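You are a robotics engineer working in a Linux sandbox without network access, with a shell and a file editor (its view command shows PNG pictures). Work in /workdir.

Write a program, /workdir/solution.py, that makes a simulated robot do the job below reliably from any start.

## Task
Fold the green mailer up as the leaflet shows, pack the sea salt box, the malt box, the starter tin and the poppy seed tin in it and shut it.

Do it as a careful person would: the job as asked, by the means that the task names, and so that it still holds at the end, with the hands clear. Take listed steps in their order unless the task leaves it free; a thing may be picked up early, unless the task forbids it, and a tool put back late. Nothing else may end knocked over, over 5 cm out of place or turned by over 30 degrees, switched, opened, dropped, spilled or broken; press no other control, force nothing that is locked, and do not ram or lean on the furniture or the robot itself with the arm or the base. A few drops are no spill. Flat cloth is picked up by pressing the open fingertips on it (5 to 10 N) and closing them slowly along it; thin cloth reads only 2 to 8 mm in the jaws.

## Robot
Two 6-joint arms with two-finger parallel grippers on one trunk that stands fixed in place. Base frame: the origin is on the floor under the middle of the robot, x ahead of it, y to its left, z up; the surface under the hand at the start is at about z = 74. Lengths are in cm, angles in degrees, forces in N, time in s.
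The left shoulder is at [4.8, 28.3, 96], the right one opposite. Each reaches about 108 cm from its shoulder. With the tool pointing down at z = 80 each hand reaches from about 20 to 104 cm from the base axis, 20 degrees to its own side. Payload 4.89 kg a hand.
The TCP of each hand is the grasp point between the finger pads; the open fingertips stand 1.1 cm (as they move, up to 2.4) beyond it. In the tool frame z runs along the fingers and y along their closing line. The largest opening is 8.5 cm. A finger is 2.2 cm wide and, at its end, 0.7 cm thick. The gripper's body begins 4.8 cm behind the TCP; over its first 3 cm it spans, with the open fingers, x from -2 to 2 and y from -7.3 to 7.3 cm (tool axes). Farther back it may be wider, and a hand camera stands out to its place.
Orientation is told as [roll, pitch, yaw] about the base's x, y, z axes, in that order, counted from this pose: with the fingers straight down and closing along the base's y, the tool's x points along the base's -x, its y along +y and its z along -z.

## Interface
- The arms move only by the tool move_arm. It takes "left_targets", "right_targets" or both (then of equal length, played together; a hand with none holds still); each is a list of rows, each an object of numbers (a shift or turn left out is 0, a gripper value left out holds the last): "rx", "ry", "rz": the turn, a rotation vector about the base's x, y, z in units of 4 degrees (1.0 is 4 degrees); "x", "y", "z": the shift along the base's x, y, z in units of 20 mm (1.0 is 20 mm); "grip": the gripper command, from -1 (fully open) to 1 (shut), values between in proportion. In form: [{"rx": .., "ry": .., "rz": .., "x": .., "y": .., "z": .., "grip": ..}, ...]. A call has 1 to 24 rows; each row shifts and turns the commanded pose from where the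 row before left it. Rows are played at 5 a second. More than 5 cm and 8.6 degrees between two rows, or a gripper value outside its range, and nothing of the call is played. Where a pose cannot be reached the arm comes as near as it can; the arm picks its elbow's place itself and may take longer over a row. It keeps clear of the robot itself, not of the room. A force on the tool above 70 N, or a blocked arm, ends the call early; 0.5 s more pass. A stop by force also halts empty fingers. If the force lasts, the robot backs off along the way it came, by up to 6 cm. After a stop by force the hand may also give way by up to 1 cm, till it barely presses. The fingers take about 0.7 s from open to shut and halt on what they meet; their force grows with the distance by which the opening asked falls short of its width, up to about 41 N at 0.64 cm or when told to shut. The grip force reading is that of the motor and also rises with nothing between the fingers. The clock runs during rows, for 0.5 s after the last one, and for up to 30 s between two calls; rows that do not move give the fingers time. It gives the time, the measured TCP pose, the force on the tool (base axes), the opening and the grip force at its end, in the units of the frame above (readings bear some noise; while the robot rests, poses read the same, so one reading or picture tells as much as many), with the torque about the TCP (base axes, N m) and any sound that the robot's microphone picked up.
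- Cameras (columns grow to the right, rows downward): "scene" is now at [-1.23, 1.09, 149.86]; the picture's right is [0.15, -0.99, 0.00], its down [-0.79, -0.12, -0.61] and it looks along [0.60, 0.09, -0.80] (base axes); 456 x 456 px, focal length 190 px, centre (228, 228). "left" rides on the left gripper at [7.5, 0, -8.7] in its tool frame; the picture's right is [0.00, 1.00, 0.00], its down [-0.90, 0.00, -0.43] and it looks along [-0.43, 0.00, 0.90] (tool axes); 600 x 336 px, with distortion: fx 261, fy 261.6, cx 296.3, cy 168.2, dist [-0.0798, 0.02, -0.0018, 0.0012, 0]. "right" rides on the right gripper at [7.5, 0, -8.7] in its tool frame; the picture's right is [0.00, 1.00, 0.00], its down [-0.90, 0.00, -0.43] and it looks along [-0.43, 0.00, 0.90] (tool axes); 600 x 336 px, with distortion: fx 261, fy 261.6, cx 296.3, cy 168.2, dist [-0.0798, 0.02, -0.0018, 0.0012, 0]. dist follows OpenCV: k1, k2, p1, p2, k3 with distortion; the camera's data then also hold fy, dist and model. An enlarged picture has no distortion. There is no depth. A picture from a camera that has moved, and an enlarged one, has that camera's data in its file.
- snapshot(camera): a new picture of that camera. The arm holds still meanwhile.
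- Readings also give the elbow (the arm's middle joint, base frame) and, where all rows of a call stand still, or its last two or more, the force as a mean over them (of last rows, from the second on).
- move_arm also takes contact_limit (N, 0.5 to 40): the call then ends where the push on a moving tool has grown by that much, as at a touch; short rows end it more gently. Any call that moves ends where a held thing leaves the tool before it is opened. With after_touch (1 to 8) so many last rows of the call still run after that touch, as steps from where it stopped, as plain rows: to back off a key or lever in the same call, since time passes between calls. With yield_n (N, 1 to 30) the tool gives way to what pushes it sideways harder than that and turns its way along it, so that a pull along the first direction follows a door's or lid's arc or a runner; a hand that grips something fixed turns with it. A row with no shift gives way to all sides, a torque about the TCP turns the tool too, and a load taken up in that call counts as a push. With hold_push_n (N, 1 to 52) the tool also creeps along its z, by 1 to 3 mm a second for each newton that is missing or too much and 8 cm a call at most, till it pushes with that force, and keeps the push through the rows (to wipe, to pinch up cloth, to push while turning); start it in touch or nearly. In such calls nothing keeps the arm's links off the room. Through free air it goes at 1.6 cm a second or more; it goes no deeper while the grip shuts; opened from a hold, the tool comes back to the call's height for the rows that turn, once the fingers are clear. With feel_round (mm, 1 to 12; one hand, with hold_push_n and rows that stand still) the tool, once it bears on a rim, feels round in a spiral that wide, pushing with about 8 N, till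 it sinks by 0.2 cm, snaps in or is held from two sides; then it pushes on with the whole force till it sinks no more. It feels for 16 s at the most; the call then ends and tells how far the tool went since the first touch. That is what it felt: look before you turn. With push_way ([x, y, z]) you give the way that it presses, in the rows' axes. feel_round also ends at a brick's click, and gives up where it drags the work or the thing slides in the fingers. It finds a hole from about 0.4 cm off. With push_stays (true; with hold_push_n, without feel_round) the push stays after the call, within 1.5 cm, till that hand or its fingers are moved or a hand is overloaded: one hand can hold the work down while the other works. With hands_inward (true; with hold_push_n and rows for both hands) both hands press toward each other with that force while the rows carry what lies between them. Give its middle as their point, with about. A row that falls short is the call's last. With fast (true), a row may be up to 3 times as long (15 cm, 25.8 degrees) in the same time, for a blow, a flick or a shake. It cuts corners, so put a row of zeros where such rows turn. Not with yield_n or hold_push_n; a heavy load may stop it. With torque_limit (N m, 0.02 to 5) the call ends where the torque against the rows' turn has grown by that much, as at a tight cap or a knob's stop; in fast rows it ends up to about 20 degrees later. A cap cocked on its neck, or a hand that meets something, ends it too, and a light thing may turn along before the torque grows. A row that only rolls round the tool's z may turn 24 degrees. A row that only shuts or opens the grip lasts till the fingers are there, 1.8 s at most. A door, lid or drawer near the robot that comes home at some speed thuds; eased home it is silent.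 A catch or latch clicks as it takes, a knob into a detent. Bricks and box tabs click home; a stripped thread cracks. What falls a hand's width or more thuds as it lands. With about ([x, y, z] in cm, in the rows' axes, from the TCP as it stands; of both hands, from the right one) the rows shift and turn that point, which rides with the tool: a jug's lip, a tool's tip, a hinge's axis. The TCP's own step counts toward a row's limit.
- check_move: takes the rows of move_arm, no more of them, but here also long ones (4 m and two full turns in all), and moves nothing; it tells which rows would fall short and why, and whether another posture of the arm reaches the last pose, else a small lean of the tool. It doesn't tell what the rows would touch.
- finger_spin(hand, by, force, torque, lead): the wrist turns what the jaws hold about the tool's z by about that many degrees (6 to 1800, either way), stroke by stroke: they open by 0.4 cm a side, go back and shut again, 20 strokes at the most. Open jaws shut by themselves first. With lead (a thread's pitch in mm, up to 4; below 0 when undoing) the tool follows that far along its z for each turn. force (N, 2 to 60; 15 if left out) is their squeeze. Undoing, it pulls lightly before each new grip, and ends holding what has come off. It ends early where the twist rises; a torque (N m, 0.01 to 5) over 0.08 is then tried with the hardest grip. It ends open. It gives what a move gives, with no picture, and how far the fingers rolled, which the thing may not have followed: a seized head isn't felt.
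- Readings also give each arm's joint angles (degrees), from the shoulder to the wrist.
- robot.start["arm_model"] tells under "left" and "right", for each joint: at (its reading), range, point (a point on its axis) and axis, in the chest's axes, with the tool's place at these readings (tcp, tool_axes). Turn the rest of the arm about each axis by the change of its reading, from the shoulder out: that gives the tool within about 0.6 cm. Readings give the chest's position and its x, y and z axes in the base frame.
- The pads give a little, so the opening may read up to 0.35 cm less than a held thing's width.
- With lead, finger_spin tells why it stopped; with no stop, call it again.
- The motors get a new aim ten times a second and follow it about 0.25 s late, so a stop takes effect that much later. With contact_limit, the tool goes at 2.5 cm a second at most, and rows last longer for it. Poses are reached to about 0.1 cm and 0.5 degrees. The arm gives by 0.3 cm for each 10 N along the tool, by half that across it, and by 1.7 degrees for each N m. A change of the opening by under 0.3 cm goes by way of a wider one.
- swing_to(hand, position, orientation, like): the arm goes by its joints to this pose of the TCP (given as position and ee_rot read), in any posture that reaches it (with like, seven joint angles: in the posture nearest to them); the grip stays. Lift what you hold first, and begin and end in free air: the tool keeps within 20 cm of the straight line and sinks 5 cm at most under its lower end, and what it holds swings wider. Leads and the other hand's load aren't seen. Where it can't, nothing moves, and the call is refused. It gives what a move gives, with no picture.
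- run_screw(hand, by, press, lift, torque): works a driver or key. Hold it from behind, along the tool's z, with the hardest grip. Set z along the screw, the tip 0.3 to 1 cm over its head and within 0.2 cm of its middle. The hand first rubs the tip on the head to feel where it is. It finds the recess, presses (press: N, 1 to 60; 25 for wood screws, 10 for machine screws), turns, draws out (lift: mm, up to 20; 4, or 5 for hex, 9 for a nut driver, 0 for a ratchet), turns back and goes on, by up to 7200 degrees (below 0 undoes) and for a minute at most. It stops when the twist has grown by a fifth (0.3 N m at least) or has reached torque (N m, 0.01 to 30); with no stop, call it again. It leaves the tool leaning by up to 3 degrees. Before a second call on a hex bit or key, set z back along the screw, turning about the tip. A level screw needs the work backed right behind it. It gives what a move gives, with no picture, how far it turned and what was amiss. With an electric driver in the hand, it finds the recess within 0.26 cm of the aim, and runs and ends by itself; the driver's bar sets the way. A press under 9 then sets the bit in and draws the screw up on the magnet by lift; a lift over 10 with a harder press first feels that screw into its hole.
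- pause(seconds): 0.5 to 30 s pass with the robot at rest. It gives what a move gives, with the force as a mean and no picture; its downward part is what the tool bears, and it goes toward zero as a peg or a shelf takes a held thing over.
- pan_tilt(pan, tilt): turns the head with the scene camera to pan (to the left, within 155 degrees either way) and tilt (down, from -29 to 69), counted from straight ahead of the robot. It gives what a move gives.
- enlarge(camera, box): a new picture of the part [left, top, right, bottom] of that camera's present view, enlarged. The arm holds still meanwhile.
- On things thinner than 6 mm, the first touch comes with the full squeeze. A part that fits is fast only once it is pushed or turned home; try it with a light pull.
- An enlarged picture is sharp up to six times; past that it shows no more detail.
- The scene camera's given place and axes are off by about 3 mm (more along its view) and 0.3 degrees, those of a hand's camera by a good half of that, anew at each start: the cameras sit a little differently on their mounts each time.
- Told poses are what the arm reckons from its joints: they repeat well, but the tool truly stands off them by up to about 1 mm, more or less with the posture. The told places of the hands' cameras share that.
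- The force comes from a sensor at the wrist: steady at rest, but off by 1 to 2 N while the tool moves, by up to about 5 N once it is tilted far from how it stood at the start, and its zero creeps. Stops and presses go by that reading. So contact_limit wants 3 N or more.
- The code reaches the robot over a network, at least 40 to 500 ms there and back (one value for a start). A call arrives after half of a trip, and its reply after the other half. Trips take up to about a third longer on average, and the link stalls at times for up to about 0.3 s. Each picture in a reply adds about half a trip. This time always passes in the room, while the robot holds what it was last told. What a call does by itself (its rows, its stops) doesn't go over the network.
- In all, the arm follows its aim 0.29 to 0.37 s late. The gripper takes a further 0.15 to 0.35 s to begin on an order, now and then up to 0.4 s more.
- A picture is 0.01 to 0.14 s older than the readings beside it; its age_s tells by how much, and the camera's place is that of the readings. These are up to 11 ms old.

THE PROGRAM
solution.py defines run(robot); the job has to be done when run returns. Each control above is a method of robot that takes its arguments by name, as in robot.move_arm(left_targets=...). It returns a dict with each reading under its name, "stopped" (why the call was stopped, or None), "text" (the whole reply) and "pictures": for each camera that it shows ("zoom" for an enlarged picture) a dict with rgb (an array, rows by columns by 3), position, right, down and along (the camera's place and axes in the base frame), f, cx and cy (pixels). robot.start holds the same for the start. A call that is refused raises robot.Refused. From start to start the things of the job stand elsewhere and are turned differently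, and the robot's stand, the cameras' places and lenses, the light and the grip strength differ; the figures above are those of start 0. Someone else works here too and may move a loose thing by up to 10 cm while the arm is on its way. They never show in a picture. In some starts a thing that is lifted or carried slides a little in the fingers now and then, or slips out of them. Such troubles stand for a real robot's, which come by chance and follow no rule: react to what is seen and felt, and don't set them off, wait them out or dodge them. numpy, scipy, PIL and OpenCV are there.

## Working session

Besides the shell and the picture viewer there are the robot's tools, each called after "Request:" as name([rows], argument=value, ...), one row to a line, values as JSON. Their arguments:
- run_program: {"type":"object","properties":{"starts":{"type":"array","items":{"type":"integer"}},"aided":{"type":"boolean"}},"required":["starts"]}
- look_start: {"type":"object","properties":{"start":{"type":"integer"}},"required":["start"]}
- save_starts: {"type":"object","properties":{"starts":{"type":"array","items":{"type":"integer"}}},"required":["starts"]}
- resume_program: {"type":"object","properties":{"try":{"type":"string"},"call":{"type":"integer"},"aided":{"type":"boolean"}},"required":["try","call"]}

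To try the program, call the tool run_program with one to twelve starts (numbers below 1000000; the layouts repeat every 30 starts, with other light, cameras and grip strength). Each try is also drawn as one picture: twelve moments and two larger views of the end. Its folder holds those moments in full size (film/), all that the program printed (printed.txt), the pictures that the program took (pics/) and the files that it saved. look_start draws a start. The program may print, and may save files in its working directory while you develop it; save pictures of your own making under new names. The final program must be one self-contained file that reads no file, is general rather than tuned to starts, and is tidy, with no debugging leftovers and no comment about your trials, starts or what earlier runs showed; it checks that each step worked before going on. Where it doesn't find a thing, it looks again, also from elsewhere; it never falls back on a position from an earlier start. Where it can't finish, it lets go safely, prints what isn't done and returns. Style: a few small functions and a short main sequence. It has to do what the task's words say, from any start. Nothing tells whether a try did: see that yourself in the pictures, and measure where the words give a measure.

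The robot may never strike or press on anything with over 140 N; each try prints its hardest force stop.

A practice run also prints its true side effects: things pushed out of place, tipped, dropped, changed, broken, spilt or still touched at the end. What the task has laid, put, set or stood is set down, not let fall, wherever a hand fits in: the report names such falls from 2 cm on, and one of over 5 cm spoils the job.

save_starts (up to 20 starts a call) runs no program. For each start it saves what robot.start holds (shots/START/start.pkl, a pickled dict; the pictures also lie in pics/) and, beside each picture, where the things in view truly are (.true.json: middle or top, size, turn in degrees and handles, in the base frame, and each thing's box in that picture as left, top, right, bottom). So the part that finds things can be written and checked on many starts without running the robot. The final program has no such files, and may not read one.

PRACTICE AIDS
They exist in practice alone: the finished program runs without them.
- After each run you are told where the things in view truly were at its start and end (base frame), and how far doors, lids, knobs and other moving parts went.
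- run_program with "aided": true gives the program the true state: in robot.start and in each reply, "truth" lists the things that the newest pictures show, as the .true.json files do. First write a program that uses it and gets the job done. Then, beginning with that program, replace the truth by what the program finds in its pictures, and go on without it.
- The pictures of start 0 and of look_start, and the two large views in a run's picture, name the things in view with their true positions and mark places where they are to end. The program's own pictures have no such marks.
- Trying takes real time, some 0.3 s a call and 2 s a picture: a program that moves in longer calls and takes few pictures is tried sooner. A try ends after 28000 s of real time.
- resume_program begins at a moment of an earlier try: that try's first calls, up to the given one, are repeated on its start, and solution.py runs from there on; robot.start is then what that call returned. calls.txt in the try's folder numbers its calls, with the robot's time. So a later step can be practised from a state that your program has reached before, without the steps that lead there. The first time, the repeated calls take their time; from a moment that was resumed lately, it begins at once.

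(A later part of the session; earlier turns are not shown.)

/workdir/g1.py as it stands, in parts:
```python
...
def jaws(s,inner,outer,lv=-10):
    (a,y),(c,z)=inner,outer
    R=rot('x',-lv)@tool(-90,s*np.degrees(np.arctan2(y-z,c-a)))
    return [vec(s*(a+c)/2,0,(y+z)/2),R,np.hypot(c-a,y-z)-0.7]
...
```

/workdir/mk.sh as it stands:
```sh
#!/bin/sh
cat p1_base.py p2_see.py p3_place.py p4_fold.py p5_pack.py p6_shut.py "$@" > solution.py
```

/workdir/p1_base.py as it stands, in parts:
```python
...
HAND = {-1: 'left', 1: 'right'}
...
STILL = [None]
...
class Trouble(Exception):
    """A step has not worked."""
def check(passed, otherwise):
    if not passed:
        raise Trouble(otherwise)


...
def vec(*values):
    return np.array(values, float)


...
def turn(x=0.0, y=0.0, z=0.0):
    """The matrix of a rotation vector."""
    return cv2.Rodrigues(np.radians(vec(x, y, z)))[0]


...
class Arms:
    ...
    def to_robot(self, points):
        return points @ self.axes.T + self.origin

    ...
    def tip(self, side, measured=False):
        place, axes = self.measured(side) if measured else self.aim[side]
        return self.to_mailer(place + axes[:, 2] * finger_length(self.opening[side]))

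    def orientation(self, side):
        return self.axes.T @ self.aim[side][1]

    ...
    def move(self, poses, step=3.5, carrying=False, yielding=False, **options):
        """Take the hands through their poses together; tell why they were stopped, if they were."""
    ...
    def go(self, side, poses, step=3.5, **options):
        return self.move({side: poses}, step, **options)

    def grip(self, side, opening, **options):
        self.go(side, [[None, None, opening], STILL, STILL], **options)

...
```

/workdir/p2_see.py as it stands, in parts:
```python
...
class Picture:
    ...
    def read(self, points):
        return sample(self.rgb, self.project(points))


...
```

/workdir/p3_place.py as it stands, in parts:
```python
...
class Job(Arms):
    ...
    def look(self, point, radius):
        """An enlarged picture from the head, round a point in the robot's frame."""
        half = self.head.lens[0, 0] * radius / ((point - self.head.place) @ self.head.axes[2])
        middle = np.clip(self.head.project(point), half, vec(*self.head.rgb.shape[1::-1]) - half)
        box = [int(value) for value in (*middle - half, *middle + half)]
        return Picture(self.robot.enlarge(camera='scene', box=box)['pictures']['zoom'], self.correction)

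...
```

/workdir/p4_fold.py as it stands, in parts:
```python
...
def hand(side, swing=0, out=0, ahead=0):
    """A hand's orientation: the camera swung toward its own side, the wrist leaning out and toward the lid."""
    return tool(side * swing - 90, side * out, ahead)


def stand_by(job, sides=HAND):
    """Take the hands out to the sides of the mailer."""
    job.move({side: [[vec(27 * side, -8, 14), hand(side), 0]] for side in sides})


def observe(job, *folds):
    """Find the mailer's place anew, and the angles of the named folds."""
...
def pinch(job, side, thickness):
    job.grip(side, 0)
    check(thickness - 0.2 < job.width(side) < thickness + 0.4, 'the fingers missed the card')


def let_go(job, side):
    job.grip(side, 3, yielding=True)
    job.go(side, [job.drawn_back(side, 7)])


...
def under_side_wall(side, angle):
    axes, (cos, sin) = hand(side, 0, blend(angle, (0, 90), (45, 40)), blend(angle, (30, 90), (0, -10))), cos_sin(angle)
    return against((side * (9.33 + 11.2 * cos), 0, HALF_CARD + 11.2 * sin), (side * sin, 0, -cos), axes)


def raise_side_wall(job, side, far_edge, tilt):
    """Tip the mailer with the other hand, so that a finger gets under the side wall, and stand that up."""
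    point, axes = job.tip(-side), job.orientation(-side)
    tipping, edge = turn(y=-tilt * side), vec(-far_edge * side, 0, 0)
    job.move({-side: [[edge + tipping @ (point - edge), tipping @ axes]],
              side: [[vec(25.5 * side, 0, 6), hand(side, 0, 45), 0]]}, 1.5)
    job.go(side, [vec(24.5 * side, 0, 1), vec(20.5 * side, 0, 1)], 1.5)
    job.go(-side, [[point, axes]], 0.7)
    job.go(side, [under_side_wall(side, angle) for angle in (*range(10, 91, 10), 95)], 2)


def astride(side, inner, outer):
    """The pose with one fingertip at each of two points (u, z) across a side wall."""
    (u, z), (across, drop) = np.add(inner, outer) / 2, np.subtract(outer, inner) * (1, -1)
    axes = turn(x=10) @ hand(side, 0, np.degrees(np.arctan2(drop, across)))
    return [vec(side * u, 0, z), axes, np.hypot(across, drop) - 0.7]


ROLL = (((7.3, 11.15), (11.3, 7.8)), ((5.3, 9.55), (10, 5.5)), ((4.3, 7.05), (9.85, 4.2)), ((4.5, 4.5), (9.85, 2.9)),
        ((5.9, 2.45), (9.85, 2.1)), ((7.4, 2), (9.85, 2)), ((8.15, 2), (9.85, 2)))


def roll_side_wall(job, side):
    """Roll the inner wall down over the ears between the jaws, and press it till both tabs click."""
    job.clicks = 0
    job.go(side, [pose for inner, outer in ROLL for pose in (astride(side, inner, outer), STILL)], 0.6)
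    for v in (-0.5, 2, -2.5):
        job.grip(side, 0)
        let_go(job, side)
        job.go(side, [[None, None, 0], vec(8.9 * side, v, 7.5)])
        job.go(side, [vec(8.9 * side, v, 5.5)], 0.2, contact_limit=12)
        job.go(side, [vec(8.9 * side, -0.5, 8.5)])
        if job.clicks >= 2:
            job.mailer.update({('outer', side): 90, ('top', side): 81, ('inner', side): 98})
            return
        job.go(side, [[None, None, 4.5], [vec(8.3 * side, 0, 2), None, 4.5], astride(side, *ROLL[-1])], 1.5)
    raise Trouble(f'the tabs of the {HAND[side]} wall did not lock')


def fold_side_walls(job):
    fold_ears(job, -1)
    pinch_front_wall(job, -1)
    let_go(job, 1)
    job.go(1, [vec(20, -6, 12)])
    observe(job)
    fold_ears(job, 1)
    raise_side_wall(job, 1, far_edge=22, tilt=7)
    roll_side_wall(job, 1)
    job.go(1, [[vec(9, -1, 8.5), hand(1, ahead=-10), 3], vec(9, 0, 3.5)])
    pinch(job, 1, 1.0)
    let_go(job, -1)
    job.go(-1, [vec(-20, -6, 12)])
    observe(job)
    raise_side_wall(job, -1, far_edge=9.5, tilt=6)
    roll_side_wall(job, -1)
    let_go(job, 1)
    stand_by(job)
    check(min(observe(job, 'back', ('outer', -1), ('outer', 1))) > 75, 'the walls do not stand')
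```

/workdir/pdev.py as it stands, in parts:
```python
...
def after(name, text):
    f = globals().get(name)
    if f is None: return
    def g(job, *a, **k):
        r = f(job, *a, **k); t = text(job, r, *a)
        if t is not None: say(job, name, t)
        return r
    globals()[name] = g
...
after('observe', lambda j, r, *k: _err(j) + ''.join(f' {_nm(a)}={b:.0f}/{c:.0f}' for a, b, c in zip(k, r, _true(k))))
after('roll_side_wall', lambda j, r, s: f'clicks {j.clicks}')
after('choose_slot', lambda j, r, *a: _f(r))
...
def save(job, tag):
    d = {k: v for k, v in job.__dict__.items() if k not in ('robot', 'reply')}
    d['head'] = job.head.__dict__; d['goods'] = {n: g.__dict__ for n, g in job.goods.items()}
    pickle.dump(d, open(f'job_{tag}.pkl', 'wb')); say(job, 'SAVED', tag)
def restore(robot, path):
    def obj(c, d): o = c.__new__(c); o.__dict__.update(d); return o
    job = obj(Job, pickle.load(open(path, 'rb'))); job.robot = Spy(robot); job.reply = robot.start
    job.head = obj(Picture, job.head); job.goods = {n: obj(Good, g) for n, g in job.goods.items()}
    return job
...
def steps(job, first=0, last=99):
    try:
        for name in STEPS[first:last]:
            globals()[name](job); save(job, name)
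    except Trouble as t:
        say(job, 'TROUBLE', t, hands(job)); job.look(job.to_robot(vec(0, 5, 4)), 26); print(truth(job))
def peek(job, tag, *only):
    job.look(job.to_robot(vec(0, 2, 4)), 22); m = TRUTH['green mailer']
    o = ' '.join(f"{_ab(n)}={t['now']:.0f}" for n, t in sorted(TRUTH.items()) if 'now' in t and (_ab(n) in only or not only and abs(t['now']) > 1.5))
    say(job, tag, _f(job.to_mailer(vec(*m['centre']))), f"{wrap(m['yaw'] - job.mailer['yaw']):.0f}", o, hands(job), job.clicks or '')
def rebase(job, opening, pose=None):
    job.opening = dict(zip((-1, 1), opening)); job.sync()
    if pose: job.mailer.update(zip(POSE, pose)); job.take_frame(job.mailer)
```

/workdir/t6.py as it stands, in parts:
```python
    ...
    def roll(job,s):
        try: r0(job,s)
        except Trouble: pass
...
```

Request:
resume_program(try="061_start0", call=136, aided=true)

```text
start 0: the program ran to its end; ended at 339 s after 37 calls; force stops 0; side effects: kit box front is still touched; picture: runs/063_start0/film.png
truly, at the start (base frame, cm): green mailer middle [77.4, -2.9, 74.1], turned -37.0 degrees; sea salt box middle [69.2, 24.1, 74.9], turned -160.0 degrees; green mailer inside top [77.6, -2.6, 74.3], turned -37.0 degrees; malt box middle [67.5, -29.8, 74.9], turned 172.0 degrees; starter tin middle [86.3, 27.5, 74.9], turned 69.0 degrees; poppy seed tin middle [83.0, -29.1, 74.9], turned 25.0 degrees; green mailer left inner wall middle [62.1, 8.6, 74.1], turned to 0.0 degrees (shut 90.0, open 0.0); green mailer left wall top middle [64.7, 6.6, 74.1], turned to -0.0 degrees (shut 90.0, open 0.0); green mailer left back ear middle [73.3, 10.6, 74.1], turned to 0.0 degrees (shut 90.0, open 0.0); green mailer left outer wall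 middle [67.5, 4.5, 74.1], turned to -0.0 degrees (shut 90.0, open 0.0); blue handle middle [70.9, 46.0, 77.0], turned 0.0 degrees; green mailer left lid wing middle [79.1, 16.8, 74.1], turned to 0.0 degrees (shut 90.0, open 0.0); blue t-shirt middle [74.7, -63.5, 76.2], its own corners (two of the hem, then the upper outer ends) [[79.8, -61.2, 74.3], [74.3, -64.1, 74.2], [71.5, -57.3, 74.1], [79.1, -75.0, 74.1]], the middle of its top edge [70.2, -67.0, 74.2], 22% lying open; green mailer left front ear middle [63.3, -2.7, 74.1], turned to -0.0 degrees (shut 90.0, open 0.0); green mailer right front ear middle [81.5, -16.3, 74.1], turned to -0.0 degrees (shut 90.0, open 0.0); red handle middle [80.9, 45.0, 77.0], turned 0.0 degrees
truly, at the end (base frame, cm): green mailer middle [71.6, -2.8, 74.2], turned -87.0 degrees; sea salt box middle [69.3, 28.5, 74.9], turned -180.0 degrees; green mailer inside top [72.0, -2.8, 74.3], turned -87.0 degrees; malt box middle [88.6, -37.0, 74.9], turned -180.0 degrees; starter tin middle [86.3, 27.5, 74.9], turned 69.0 degrees; poppy seed tin middle [83.0, -29.1, 74.9], turned 25.0 degrees; green mailer right wall top middle [72.1, -11.8, 80.4], turned to 71.9 degrees (shut 90.0, open 0.0); green mailer left front ear middle [68.0, 6.4, 77.1], turned to 80.3 degrees (shut 90.0, open 0.0); green mailer front wall middle [66.2, -3.1, 77.2], turned to 89.3 degrees (shut 90.0, open 0.0); green mailer right inner wall middle [72.0, -11.4, 77.5], turned to 107.1 degrees (shut 90.0, open 0.0); green mailer right outer wall middle [72.1, -12.1, 77.2], turned to 89.8 degrees (shut 90.0, open 0.0); green mailer right front ear middle [69.0, -11.9, 77.1], turned to 89.5 degrees (shut 90.0, open 0.0); green mailer right lid wing middle [78.7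, -12.9, 85.5], turned to 1.3 degrees (shut 90.0, open 0.0); green mailer left back ear middle [74.5, 7.0, 77.3], turned to 75.5 degrees (shut 90.0, open 0.0); green mailer left outer wall middle [71.0, 9.6, 74.2], turned to 0.4 degrees (shut 90.0, open 0.0); green mailer lid middle [78.3, -2.5, 85.4], turned to 0.1 degrees (shut 90.0, open 0.0)
truly, parts that move: green mailer left inner wall turns from 90 (shut) to 0 (open) degrees: 0 at the start, 0 to 0 on the way, 0 at the end; green mailer left wall top turns from 90 (shut) to 0 (open) degrees: -0 at the start, -0.5 to -0 on the way, -0.4 at the end; green mailer left back ear turns from 90 (shut) to 0 (open) degrees: 0 at the start, 0 to 75.6 on the way, 75.5 at the end; green mailer left outer wall turns from 90 (shut) to 0 (open) degrees: -0 at the start, -0.1 to 6.8 on the way, 0.4 at the end; green mailer left lid wing turns from 90 (shut) to 0 (open) degrees: 0 at the start, 0 to 0 on the way, 0 at the end; green mailer left front ear turns from 90 (shut) to 0 (open) degrees: -0 at the start, -0 to 80.4 on the way, 80.3 at the end; green mailer right front ear turns from 90 (shut) to 0 (open) degrees: -0 at the start, -0 to 90 on the way, 89.5 at the end; green mailer front wall turns from 90 (shut) to 0 (open) degrees: 89.4 at the start, 81.2 to 92.6 on the way, 89.3 at the end
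293s #2 behind [-0.0 -0.1 0.2] 0 BW=93 LID=2 RBE=75 ROW=0 l[-5.0 -5.5 3.5] F[1 0 0] w0.3 r[5.8 9.0 7.9] F[-2 1 2] w0.0 
296s #4 90 [0.1 -0.2 0.4] -1 BW=93 LID=8 RBE=75 RFE=80 ROW=0 l[-5.0 -5.5 3.5] F[-0 -0 0] w0.3 r[5.8 6.3 8.6] F[-1 2 2] w0.0 
298s #6 95 [0.1 -0.2 0.4] -1 BW=93 LID=9 RBE=75 RFE=80 ROW=0 l[-5.0 -5.5 3.5] F[-1 -1 0] w0.3 r[5.8 5.6 8.7] F[0 3 2] w0.0 
299s #8 99 [0.1 -0.2 0.5] -1 BW=93 LID=12 RBE=75 RFE=80 ROW=0 l[-5.0 -5.5 3.5] F[-1 -2 0] w0.3 r[5.8 5.1 8.7] F[-1 3 2] w0.0 
302s #10 nudged [0.1 -0.1 0.2] 0 BW=92 LID=1 RBE=75 RFE=80 RIW=-0 ROW=0 l[-5.0 -5.5 3.5] F[-0 1 1] w0.3 r[17.8 9.0 9.9] F[-2 1 1] w0.0 
312s #15 up [-0.1 0.0 0.2] 0 BW=82 LID=1 RBE=89 RFE=89 RIW=6 ROW=88 RWT=6 l[-5.1 -5.4 3.5] F[-1 0 2] w0.3 r[9.1 0.0 11.3] F[-1 -1 3] w0.0 
319s #19 2 [-0.1 0.0 0.2] 0 BW=82 LID=1 RBE=90 RFE=90 RIW=15 ROW=90 RWT=72 l[-5.1 -5.4 3.5] F[-2 1 0] w0.3 r[7.1 0.1 5.6] F[-1 -0 4] w5.6 
321s #21 3 [-0.1 0.0 0.2] 0 BW=83 LID=0 RBE=90 RFE=90 RIW=39 ROW=90 RWT=81 l[-5.1 -5.4 3.5] F[1 1 0] w0.3 r[7.2 0.0 3.7] F[-1 -1 3] w4.9 
324s #23 4 [0.0 0.0 0.2] 0 BW=84 LID=0 RBE=89 RFE=89 RIW=64 ROW=88 RWT=86 l[-5.0 -5.4 3.5] F[1 1 0] w0.3 r[7.9 0.1 2.2] F[-2 -1 1] w3.3 
326s #25 5 [0.0 0.0 0.1] 0 BW=84 LID=0 RBE=89 RFE=89 RIW=78 ROW=89 RWT=87 l[-5.0 -5.4 3.5] F[2 -1 3] w0.3 r[8.5 0.1 2.2] F[-3 -2 5] w2.1 
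328s #27 6 [0.0 0.0 0.1] 0 BW=84 LID=0 RBE=89 RFE=90 RIW=106 ROW=90 RWT=70 l[-5.0 -5.4 3.5] F[2 0 -0] w0.3 r[8.9 0.1 2.3] F[-2 -2 7] w1.3 
330s #29 shut [0.0 0.0 0.2] 0 BW=84 LID=0 RBE=90 RFE=90 RIW=110 ROW=90 RWT=70 l[-5.1 -5.4 3.5] F[1 1 -0] w0.3 r[9.0 0.1 2.3] F[-0 -2 7] w0.9 
335s #33 2 [0.0 0.0 0.2] 0 BW=84 LID=0 RBE=90 RFE=90 RIW=108 ROW=90 RWT=71 l[-5.1 -5.4 3.5] F[-0 0 1] w0.3 r[9.0 0.1 2.0] F[-1 -0 0] w2.0 
337s #35 3 [0.0 0.0 0.2] 0 BW=84 LID=0 RBE=90 RFE=90 RIW=107 ROW=90 RWT=72 l[-5.1 -5.4 3.5] F[-0 0 1] w0.3 r[9.0 0.0 1.9] F[-1 -1 -0] w3.0 
339s #37 up [0.0 0.0 0.2] 0 BW=84 LID=0 RBE=90 RFE=90 RIW=107 ROW=90 RWT=72 l[-5.1 -5.4 3.5] F[-0 -0 0] w0.3 r[9.1 -1.2 8.9] F[-1 -0 0] w3.0
```

```bash
cd /workdir && cat > main.py <<'EOF'
def run(robot):
    job=restore(robot,'/workdir/runs/061_start0/job_fold_front_wall.pkl'); rebase(job,(0,0),(71.6,-2.8,-87))
    K='BW','FW','RBE','RFE','ROW','RWT','RIW'
    raise_side_wall(job, 1, far_edge=22, tilt=7); peek(job,'up',*K)
    for i,(inner, outer) in enumerate(ROLL[:4]):
        job.go(1,[astride(1, inner, outer), STILL],0.6)
        if i>1: peek(job,i,*K)
    job.look(job.to_robot(vec(9,0,5)),10)
    point, axes, h = job.tip(-1), job.orientation(-1), vec(0,-5.4,0.15)
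    for a in (3,5,7):
        job.go(-1, [[h+turn(x=a)@(point-h), turn(x=a)@axes]],0.3); peek(job,f'lean{a}',*K)
    job.look(job.to_robot(vec(9,0,5)),10)
    for i,(inner, outer) in enumerate(ROLL[4:]):
        job.go(1,[astride(1, inner, outer), STILL],0.6)
        peek(job,i+4,*K)
    job.grip(1,0); peek(job,'shut',*K)
    job.grip(1,3,yielding=True); peek(job,'3',*K)
EOF
./mk.sh pdev.py main.py
```

```text
(no output)
```

Request:
resume_program(try="061_start0", call=136, aided=true)

```text
start 0: the program ran to its end; ended at 332 s after 31 calls; force stops 0; side effects: kit box front is still touched; kit box right inner is still touched; picture: runs/064_start0/film.png
truly, at the start (base frame, cm): green mailer middle [77.4, -2.9, 74.1], turned -37.0 degrees; sea salt box middle [69.2, 24.1, 74.9], turned -160.0 degrees; green mailer inside top [77.6, -2.6, 74.3], turned -37.0 degrees; malt box middle [67.5, -29.8, 74.9], turned 172.0 degrees; starter tin middle [86.3, 27.5, 74.9], turned 69.0 degrees; poppy seed tin middle [83.0, -29.1, 74.9], turned 25.0 degrees; green mailer left inner wall middle [62.1, 8.6, 74.1], turned to 0.0 degrees (shut 90.0, open 0.0); green mailer left wall top middle [64.7, 6.6, 74.1], turned to -0.0 degrees (shut 90.0, open 0.0); green mailer left back ear middle [73.3, 10.6, 74.1], turned to 0.0 degrees (shut 90.0, open 0.0); green mailer left outer wall middle [67.5, 4.5, 74.1], turned to -0.0 degrees (shut 90.0, open 0.0); blue handle middle [70.9, 46.0, 77.0], turned 0.0 degrees; green mailer left lid wing middle [79.1, 16.8, 74.1], turned to 0.0 degrees (shut 90.0, open 0.0); blue t-shirt middle [74.7, -63.5, 76.2], its own corners (two of the hem, then the upper outer ends) [[79.8, -61.2, 74.3], [74.3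, -64.1, 74.2], [71.5, -57.3, 74.1], [79.1, -75.0, 74.1]], the middle of its top edge [70.2, -67.0, 74.2], 22% lying open; green mailer left front ear middle [63.3, -2.7, 74.1], turned to -0.0 degrees (shut 90.0, open 0.0); green mailer right front ear middle [81.5, -16.3, 74.1], turned to -0.0 degrees (shut 90.0, open 0.0); red handle middle [80.9, 45.0, 77.0], turned 0.0 degrees
truly, at the end (base frame, cm): green mailer middle [71.5, -2.8, 74.2], turned -87.0 degrees; sea salt box middle [69.3, 28.5, 74.9], turned -180.0 degrees; green mailer inside top [71.9, -2.8, 74.3], turned -87.0 degrees; malt box middle [88.6, -37.0, 74.9], turned -180.0 degrees; poppy seed tin middle [83.0, -29.1, 74.9], turned 25.0 degrees; green mailer right inner wall middle [71.9, -10.9, 77.7], turned to 102.2 degrees (shut 90.0, open 0.0); green mailer right outer wall middle [72.0, -12.2, 77.2], turned to 89.0 degrees (shut 90.0, open 0.0); green mailer right wall top middle [72.0, -12.0, 80.4], turned to 63.5 degrees (shut 90.0, open 0.0); green mailer right front ear middle [68.6, -12.0, 77.4], turned to 89.3 degrees (shut 90.0, open 0.0); green mailer left front ear middle [67.6, 6.4, 77.4], turned to 80.3 degrees (shut 90.0, open 0.0); green mailer front wall middle [65.7, -3.1, 77.2], turned to 82.4 degrees (shut 90.0, open 0.0); green mailer left back ear middle [74.5, 6.9, 77.3], turned to 75.5 degrees (shut 90.0, open 0.0); green mailer left outer wall middle [70.9, 9.5, 74.2], turned to 0.5 degrees (shut 90.0, open 0.0); green mailer back wall middle [77.3, -2.5, 77.2], turned to 82.5 degrees (shut 90.0, open 0.0); green mailer left wall top middle [70.7, 12.9, 74.2], turned to -0.5 degrees (shut 90.0, open 0.0); green mailer lid middle [78.4, -2.5, 85.4], turned to 0.1 degrees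 (shut 90.0, open 0.0)
truly, parts that move: green mailer left inner wall turns from 90 (shut) to 0 (open) degrees: 0 at the start, 0 to 0 on the way, 0 at the end; green mailer left wall top turns from 90 (shut) to 0 (open) degrees: -0 at the start, -0.5 to -0 on the way, -0.5 at the end; green mailer left back ear turns from 90 (shut) to 0 (open) degrees: 0 at the start, 0 to 75.6 on the way, 75.5 at the end; green mailer left outer wall turns from 90 (shut) to 0 (open) degrees: -0 at the start, -0 to 6.9 on the way, 0.5 at the end; green mailer left lid wing turns from 90 (shut) to 0 (open) degrees: 0 at the start, 0 to 0 on the way, 0 at the end; green mailer left front ear turns from 90 (shut) to 0 (open) degrees: -0 at the start, -0 to 80.4 on the way, 80.3 at the end; green mailer right front ear turns from 90 (shut) to 0 (open) degrees: -0 at the start, -0 to 90 on the way, 89.3 at the end; green mailer front wall turns from 90 (shut) to 0 (open) degrees: 89.4 at the start, 81.3 to 89.4 on the way, 82.4 at the end
299s #5 up [-0.0 -0.1 0.2] 0 BW=80 FW=89 RBE=89 RFE=89 RIW=5 ROW=89 RWT=6 l[-5.0 -5.5 3.5] F[-0 0 0] w0.3 r[9.1 0.0 11.3] F[-2 0 2] w0.0 
305s #9 2 [-0.0 -0.1 0.2] 0 BW=81 FW=89 RBE=90 RFE=90 RIW=25 ROW=90 RWT=63 l[-5.0 -5.5 3.5] F[-1 1 1] w0.3 r[7.1 0.1 5.7] F[-2 -1 4] w5.6 
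307s #11 3 [-0.0 -0.1 0.2] 0 BW=82 FW=89 RBE=90 RFE=90 RIW=53 ROW=90 RWT=67 l[-5.0 -5.5 3.5] F[-0 1 0] w0.3 r[7.2 0.1 3.7] F[-2 -1 2] w4.9 
309s #14 lean3 [0.1 -0.1 0.2] 0 BW=82 FW=86 RBE=90 RFE=90 RIW=52 ROW=90 RWT=68 l[-5.0 -5.6 3.5] F[1 1 -0] w0.3 r[7.2 0.1 3.7] F[-2 -1 2] w4.9 
311s #16 lean5 [0.1 -0.1 0.2] 0 BW=82 FW=84 RBE=90 RFE=90 RIW=52 ROW=90 RWT=69 l[-5.0 -5.8 3.5] F[1 2 -0] w0.3 r[7.2 0.1 3.7] F[-2 -0 2] w4.9 
312s #18 lean7 [-0.0 -0.1 0.2] 0 BW=82 FW=82 RBE=90 RFE=90 RIW=52 ROW=90 RWT=69 l[-5.0 -5.9 3.5] F[0 1 0] w0.3 r[7.2 0.1 3.7] F[-2 -1 2] w4.9 
   stop: stopped in row 4 (right hand): the held thing left the tool; the commanded pose is now the measured one
317s #22 4 [-0.0 -0.1 0.2] 0 BW=82 FW=82 RBE=89 RFE=89 RIW=76 ROW=88 RWT=75 l[-5.0 -5.9 3.5] F[0 0 0] w0.3 r[7.9 0.0 2.3] F[-0 -0 1] w3.3 
   stop: stopped in row 3 (right hand): the held thing left the tool; the commanded pose is now the measured one
320s #25 5 [-0.0 -0.1 0.2] 0 BW=82 FW=82 RBE=89 RFE=89 RIW=95 ROW=89 RWT=75 l[-5.0 -5.9 3.5] F[-1 -0 -0] w0.3 r[8.6 0.0 2.1] F[-0 -1 3] w1.8 
322s #27 6 [-0.0 -0.1 0.2] 0 BW=82 FW=83 RBE=90 RFE=90 RIW=110 ROW=90 RWT=70 l[-5.0 -5.9 3.5] F[-0 0 -1] w0.3 r[9.0 0.0 2.0] F[-0 -1 1] w0.9 
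329s #29 shut [-0.0 -0.1 0.2] 0 BW=82 FW=82 RBE=90 RFE=90 RIW=110 ROW=90 RWT=70 l[-5.0 -5.9 3.5] F[-0 0 -1] w0.3 r[9.0 0.0 2.0] F[0 -1 0] w0.9 
331s #31 3 [-0.0 -0.1 0.2] 0 BW=82 FW=82 RBE=89 RFE=89 RIW=102 ROW=89 RWT=63 l[-5.0 -5.9 3.5] F[1 1 -0] w0.3 r[9.0 0.0 2.0] F[-2 -1 1] w3.0
```

```bash
cd /workdir
python3 - <<'EOF'
s=open('p4_fold.py').read()
a=s.index("def raise_side_wall"); b=s.index("def astride")
s=s[:a]+'''def raise_side_wall(job, side, far_edge, tilt):
    """Tip the mailer with the other hand, so that a finger gets under the side wall, and crease that."""
    point, axes = job.tip(-side), job.orientation(-side)
    tipping, edge = turn(y=-tilt * side), vec(-far_edge * side, 0, 0)
    job.move({-side: [[edge + tipping @ (point - edge), tipping @ axes]],
              side: [[vec(25.5 * side, 0, 6), hand(side, 0, 45), 0]]}, 1.5)
    job.go(side, [vec(24.5 * side, 0, 1), vec(20.5 * side, 0, 1)], 1.5)
    job.go(-side, [[point, axes]], 0.7)
    job.go(side, [under_side_wall(side, angle) for angle in (*range(10, 91, 10), 95)], 2)


def straighten_back_wall(job, side):
    """Push the lid forward, as the ear of a leaning back wall stands too high for the side wall to go over."""
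    beside, behind = vec(22 * side, 10.5, 11.5), vec(11.5 * side, 10.5, 11.5)
    job.go(side, [[vec(22 * side, 0, 9), hand(side, 0, 45), 0], beside, behind])
    job.go(side, [vec(11.5 * side, 5.2, 11.5), STILL], 1)
    job.go(side, [behind, beside, vec(22 * side, 0, 9)])


'''+s[b:]
a=s.index("def roll_side_wall"); b=s.index("def fold_side_walls")
s=s[:a]+'''def roll_side_wall(job, side, curled):
    """Stand the side wall up, and roll its inner half down over the ears between the jaws."""
    stages = [astride(side, *tips) for tips in ROLL[curled:]]
    if curled:
        point, axes, opening = stages[0]
        job.go(side, [[point + (7 * side, 0, 1), axes, opening], point + (5 * side, 0, -1.5)], 1.5)
    else:
        job.go(side, [under_side_wall(side, angle) for angle in (*range(30, 91, 10), 95)], 2)
    job.go(side, [pose for stage in stages for pose in (stage, STILL)], 0.6)
    job.grip(side, 0)
    let_go(job, side)


def press_wall_top(job, side, v):
    """Press on a rolled wall so that its tabs go home. False if the wall is not there."""
    job.go(side, [[vec(8.9 * side, v, 8.5), astride(side, *ROLL[-1])[1], 0], vec(8.9 * side, v, 7.3)])
    touched = job.go(side, [vec(8.9 * side, v, 5.5)], 0.2, contact_limit=12)
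    job.go(side, [vec(8.9 * side, v, 9)])
    return bool(touched)


def lock_side_wall(job, side, straighten):
    job.clicks, rolled = 0, False
    for attempt, v in enumerate((-0.5, 1.5, -2.5, 0, 2)):
        if straighten or attempt:
            straighten_back_wall(job, side)
        if not rolled:
            roll_side_wall(job, side, curled=attempt > 0)
        rolled = press_wall_top(job, side, v)
        if rolled and job.clicks >= 2:
            job.mailer.update({('outer', side): 90, ('top', side): 81, ('inner', side): 98})
            return
    raise Trouble(f'the tabs of the {HAND[side]} wall did not lock')


'''+s[b:]
s=s.replace("    roll_side_wall(job, 1)\n","    lock_side_wall(job, 1, straighten=True)\n").replace("    roll_side_wall(job, -1)\n","    lock_side_wall(job, -1, straighten=False)\n")
s=s.replace("""    else:
        job.go(side, [under_side_wall(side, angle) for angle in (*range(30, 91, 10), 95)], 2)
""","""    elif job.tip(side)[0] * side > 12:
        job.go(side, [under_side_wall(side, angle) for angle in (*range(30, 91, 10), 95)], 2)
""")
open('p4_fold.py','w').write(s)
s=open('pdev.py').read()
s=s.replace("after('roll_side_wall', lambda j, r, s: f'clicks {j.clicks}')","after('press_wall_top', lambda j, r, s, v: f'{r} clicks {j.clicks}')")
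open('pdev.py','w').write(s)
EOF
cat > main.py <<'EOF'
def run(robot):
    job=restore(robot,'/workdir/runs/061_start0/job_fold_front_wall.pkl'); rebase(job,(0,0),(71.6,-2.8,-87))
    job.mailer.update({(e,s):85 for e in ('back ear','front ear') for s in HAND})
    K='BW','FW','RBE','ROW','RWT','RIW','LOW','LWT','LIW','RLW'
    for n in 'raise_side_wall','straighten_back_wall','roll_side_wall','press_wall_top':
        after(n, lambda j,r,*a: peek(j,'',*K))
    raise_side_wall(job, 1, far_edge=22, tilt=7)
    lock_side_wall(job, 1, straighten=True)
    job.go(1, [[vec(9, -1, 8.5), hand(1, ahead=-10), 3], vec(9, 0, 3.5)])
    pinch(job, 1, 1.0)
    let_go(job, -1)
    job.go(-1, [vec(-20, -6, 12)])
    observe(job)
    raise_side_wall(job, -1, far_edge=9.5, tilt=6)
    lock_side_wall(job, -1, straighten=False)
    let_go(job, 1)
    stand_by(job)
    check(min(observe(job, 'back', ('outer', -1), ('outer', 1))) > 75, 'the walls do not stand')
    save(job,'fold_side_walls')
    steps(job,4)
EOF
./mk.sh pdev.py main.py
```

```text
(no output)
```

Request:
resume_program(try="061_start0", call=136, aided=true)

```text
start 0: the program ran to its end; ended at 615 s after 179 calls; force stops 0; side effects: none; picture: runs/065_start0/film.png
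truly, at the start (base frame, cm): green mailer middle [77.4, -2.9, 74.1], turned -37.0 degrees; sea salt box middle [69.2, 24.1, 74.9], turned -160.0 degrees; green mailer inside top [77.6, -2.6, 74.3], turned -37.0 degrees; malt box middle [67.5, -29.8, 74.9], turned 172.0 degrees; starter tin middle [86.3, 27.5, 74.9], turned 69.0 degrees; poppy seed tin middle [83.0, -29.1, 74.9], turned 25.0 degrees; green mailer left inner wall middle [62.1, 8.6, 74.1], turned to 0.0 degrees (shut 90.0, open 0.0); green mailer left wall top middle [64.7, 6.6, 74.1], turned to -0.0 degrees (shut 90.0, open 0.0); green mailer left back ear middle [73.3, 10.6, 74.1], turned to 0.0 degrees (shut 90.0, open 0.0); green mailer left outer wall middle [67.5, 4.5, 74.1], turned to -0.0 degrees (shut 90.0, open 0.0); blue handle middle [70.9, 46.0, 77.0], turned 0.0 degrees; green mailer left lid wing middle [79.1, 16.8, 74.1], turned to 0.0 degrees (shut 90.0, open 0.0); blue t-shirt middle [74.7, -63.5, 76.2], its own corners (two of the hem, then the upper outer ends) [[79.8, -61.2, 74.3], [74.3, -64.1, 74.2], [71.5, -57.3, 74.1], [79.1, -75.0, 74.1]], the middle of its top edge [70.2, -67.0, 74.2], 22% lying open; green mailer left front ear middle [63.3, -2.7, 74.1], turned to -0.0 degrees (shut 90.0, open 0.0); green mailer right front ear middle [81.5, -16.3, 74.1], turned to -0.0 degrees (shut 90.0, open 0.0); red handle middle [80.9, 45.0, 77.0], turned 0.0 degrees
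truly, at the end (base frame, cm): green mailer middle [72.4, -2.5, 74.1], turned -90.0 degrees; sea salt box middle [72.3, 0.5, 75.2], turned -179.0 degrees; green mailer inside top [72.8, -2.5, 74.3], turned -90.0 degrees; malt box middle [72.8, -5.4, 75.2], turned -179.0 degrees; starter tin middle [72.3, 1.1, 77.1], turned 138.0 degrees; poppy seed tin middle [72.6, -5.7, 77.1], turned 22.0 degrees; green mailer left wall top middle [72.4, 6.5, 80.3], turned to 81.0 degrees (shut 90.0, open 0.0); green mailer right wall top middle [72.4, -11.5, 80.3], turned to 81.5 degrees (shut 90.0, open 0.0); green mailer left front ear middle [69.0, 6.5, 77.3], turned to 89.4 degrees (shut 90.0, open 0.0); green mailer right front ear middle [69.1, -11.5, 77.3], turned to 89.4 degrees (shut 90.0, open 0.0); green mailer left outer wall middle [72.4, 6.8, 77.2], turned to 89.6 degrees (shut 90.0, open 0.0); green mailer right outer wall middle [72.5, -11.9, 77.2], turned to 89.6 degrees (shut 90.0, open 0.0); green mailer left inner wall middle [72.4, 6.1, 77.4], turned to 98.2 degrees (shut 90.0, open 0.0); green mailer right inner wall middle [72.4, -11.1, 77.4], turned to 97.7 degrees (shut 90.0, open 0.0); green mailer left lid wing middle [72.6, 5.7, 77.8], turned to 89.0 degrees (shut 90.0, open 0.0); green mailer right lid wing middle [72.6, -10.2, 77.8], turned to 103.3 degrees (shut 90.0, open 0.0)
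truly, parts that move: green mailer left inner wall turns from 90 (shut) to 0 (open) degrees: 0 at the start, 0 to 102.5 on the way, 98.2 at the end; green mailer left wall top turns from 90 (shut) to 0 (open) degrees: -0 at the start, -0.5 to 97.2 on the way, 81 at the end; green mailer left back ear turns from 90 (shut) to 0 (open) degrees: 0 at the start, 0 to 89.5 on the way, 89.4 at the end; green mailer left outer wall turns from 90 (shut) to 0 (open) degrees: -0 at the start, -0 to 90 on the way, 89.6 at the end; green mailer left lid wing turns from 90 (shut) to 0 (open) degrees: 0 at the start, 0 to 158 on the way, 89 at the end; green mailer left front ear turns from 90 (shut) to 0 (open) degrees: -0 at the start, -0 to 89.5 on the way, 89.4 at the end; green mailer right front ear turns from 90 (shut) to 0 (open) degrees: -0 at the start, -0 to 89.6 on the way, 89.4 at the end; green mailer front wall turns from 90 (shut) to 0 (open) degrees: 89.4 at the start, 81.3 to 89.4 on the way, 82.9 at the end
RWT=77 l[-5.1 -5.5 3.5] F[-0 1 0] w0.3 r[9.1 -1.3 9.0] F[-0 -0 0] w3.0 
331s #19 press_wall_top True clicks 2
331s #20  [-0.0 -0.1 0.2] 0 BW=86 FW=89 LOW=0 LWT=-0 RBE=89 RIW=98 RLW=1 ROW=90 RWT=81 l[-5.1 -5.5 3.5] F[0 0 0] w0.3 r[9.0 -0.5 8.9] F[-0 -1 1] w0.0 2
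341s #26 observe [71.6 -2.9 -86.9] e[0.1 0.0]0
351s #31  [-0.1 -0.1 0.2] -0 BW=86 FW=88 LIW=6 LOW=89 LWT=6 RBE=90 RIW=98 RLW=1 ROW=90 RWT=82 l[-9.1 0.0 11.3] F[-1 2 -0] w0.0 r[8.9 -0.1 3.4] F[0 -1 0] w1.0 2
   stop: stopped in row 24 (left hand): the held thing left the tool; the commanded pose is now the measured one
367s #37  [-0.1 -0.0 0.2] -0 BW=86 FW=87 LIW=100 LOW=90 LWT=79 RBE=90 RIW=99 RLW=1 ROW=90 RWT=82 l[-9.1 -1.2 8.9] F[0 0 -0] w3.0 r[9.0 -0.1 3.4] F[-1 -1 0] w1.0 
372s #40 press_wall_top True clicks 2
372s #41  [-0.1 -0.0 0.2] -0 BW=86 FW=87 LIW=98 LOW=90 LWT=81 RBE=90 RIW=99 RLW=1 ROW=90 RWT=82 l[-8.9 -0.5 9.0] F[0 -0 -0] w0.0 r[9.0 -0.1 3.4] F[-1 -1 0] w1.0 2
379s #45 observe [71.7 -2.9 -86.9] e[0.1 0.1]0 back=86/86 LO=88/90 RO=89/90
379s #45 SAVED fold_side_walls
379s #46 observe [71.7 -2.9 -86.9] e[0.1 0.1]0
395s #58 pick_up [-93.1 8.0 3.8] w3.78 sea [70 28]m0.05 e[0.3 -0.0]
395s #58 choose_slot [-2.8 0.4 0.3]
406s #63 put_down True [-2.8 0.4 0.9]
410s #67 find_in_tray [-2.9 0.6 1.2] m0.13 e[0.5 0.0 0.0]
414s #69 observe [71.7 -2.9 -86.9] e[0.1 0.1]0
449s #97 pick_up [-93.1 8.0 3.8] w3.78 malt[89 -37]m0.09 e[-0.1 0.1]
449s #97 choose_slot [2.8 0.4 0.3]
462s #102 put_down True [2.8 0.4 0.9]
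466s #106 find_in_tray [3.1 0.5 1.2] m0.14 e[-0.0 -0.1 0.0]
469s #108 observe [71.7 -3.1 -86.5] e[0.1 0.1]0
488s #121 pick_up [-163.5 8.0 4.9] w4.88 star[86 27]m0.11 e[0.2 -0.3]
488s #121 choose_slot [-3.3 0.4 2.2]
502s #126 put_down True [-3.3 0.4 2.8]
506s #130 find_in_tray [-3.3 0.2 3.2] m0.09 e[0.3 0.0 0.1]
509s #132 observe [71.7 -3.1 -86.5] e[0.1 0.1]0
524s #144 pick_up [-88.5 8.0 4.9] w4.88 popp[83 -29]m0.11 e[0.2 0.0]
524s #144 choose_slot [3.3 0.4 2.2]
537s #149 put_down True [3.3 0.4 2.8]
541s #153 find_in_tray [3.3 0.4 3.2] m0.09 e[0.2 -0.1 0.1]
544s #154 SAVED pack_goods
   stop: stopped in row 20 (right hand): the held thing left the tool; the commanded pose is now the measured one
580s #167 observe [71.7 -2.7 -87.5] e[0.1 0.1]1 LW=84/85
580s #167 SAVED fold_wings
614s #179 observe [72.5 -2.6 -89.7] e[0.1 0.1]0
614s #179 shut_lid err [0.06 0.11] 0.3 | BW=90 FW=83 LBE=89 LFE=89 LIW=98 LLW=89 LOW=90 LWT=81 LID=92 RBE=90 RFE=89 RIW=98 RLW=103 ROW=90 RWT=82 TF=87
614s #179 SAVED shut_lid
```

```bash
cd /workdir && head -12 runs/065_start0/printed.txt | cut -c1-200 && ls runs/065_start0 runs/065_start0/pics | tail -30
```

```text
299s #5  [-0.0 -0.1 0.2] 0 BW=80 FW=89 LOW=1 LWT=-0 RBE=89 RIW=6 RLW=0 ROW=89 RWT=6 l[-5.0 -5.5 3.5] F[-0 -0 1] w0.3 r[9.1 0.0 11.4] F[-2 1 2] w0.0 
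307s #9  [-0.0 -0.1 0.2] 0 BW=89 FW=89 LOW=0 LWT=-0 RBE=88 RIW=1 RLW=1 ROW=36 RWT=1 l[-5.0 -5.5 3.5] F[-1 0 1] w0.3 r[22.1 0.1 9.0] F[-3 1 2] w0.0 
   stop: stopped in row 24 (right hand): the held thing left the tool; the commanded pose is now the measured one
325s #16  [-0.0 -0.1 0.2] 0 BW=86 FW=89 LOW=0 LWT=-0 RBE=90 RIW=102 RLW=1 ROW=90 RWT=77 l[-5.1 -5.5 3.5] F[-0 1 0] w0.3 r[9.1 -1.3 9.0] F[-0 -0 0] w3.0 
331s #19 press_wall_top True clicks 2
331s #20  [-0.0 -0.1 0.2] 0 BW=86 FW=89 LOW=0 LWT=-0 RBE=89 RIW=98 RLW=1 ROW=90 RWT=81 l[-5.1 -5.5 3.5] F[0 0 0] w0.3 r[9.0 -0.5 8.9] F[-0 -1 1] w0.0 2
341s #26 observe [71.6 -2.9 -86.9] e[0.1 0.0]0
351s #31  [-0.1 -0.1 0.2] -0 BW=86 FW=88 LIW=6 LOW=89 LWT=6 RBE=90 RIW=98 RLW=1 ROW=90 RWT=82 l[-9.1 0.0 11.3] F[-1 2 -0] w0.0 r[8.9 -0.1 3.4] F[0 -1 0] w1.0 2
   stop: stopped in row 24 (left hand): the held thing left the tool; the commanded pose is now the measured one
367s #37  [-0.1 -0.0 0.2] -0 BW=86 FW=87 LIW=100 LOW=90 LWT=79 RBE=90 RIW=99 RLW=1 ROW=90 RWT=82 l[-9.1 -1.2 8.9] F[0 0 -0] w3.0 r[9.0 -0.1 3.4] F[-1 -1 0] w1.0 
372s #40 press_wall_top True clicks 2
372s #41  [-0.1 -0.0 0.2] -0 BW=86 FW=87 LIW=98 LOW=90 LWT=81 RBE=90 RIW=99 RLW=1 ROW=90 RWT=82 l[-8.9 -0.5 9.0] F[0 -0 -0] w0.0 r[9.0 -0.1 3.4] F[-1 -1 0] w1.0 2
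285_right.json
285_right.png
287_zoom.json
287_zoom.png
288_zoom.json
288_zoom.png
289_zoom.json
289_zoom.png
295_left.json
295_left.png
299_left.json
299_left.png
311_left.json
311_left.png
313_zoom.json
313_zoom.png
314_zoom.json
314_zoom.png
315_zoom.json
315_zoom.png
319_right.json
319_right.png
323_right.json
323_right.png
335_right.json
335_right.png
350_zoom.json
350_zoom.png
363_zoom.json
363_zoom.png
```

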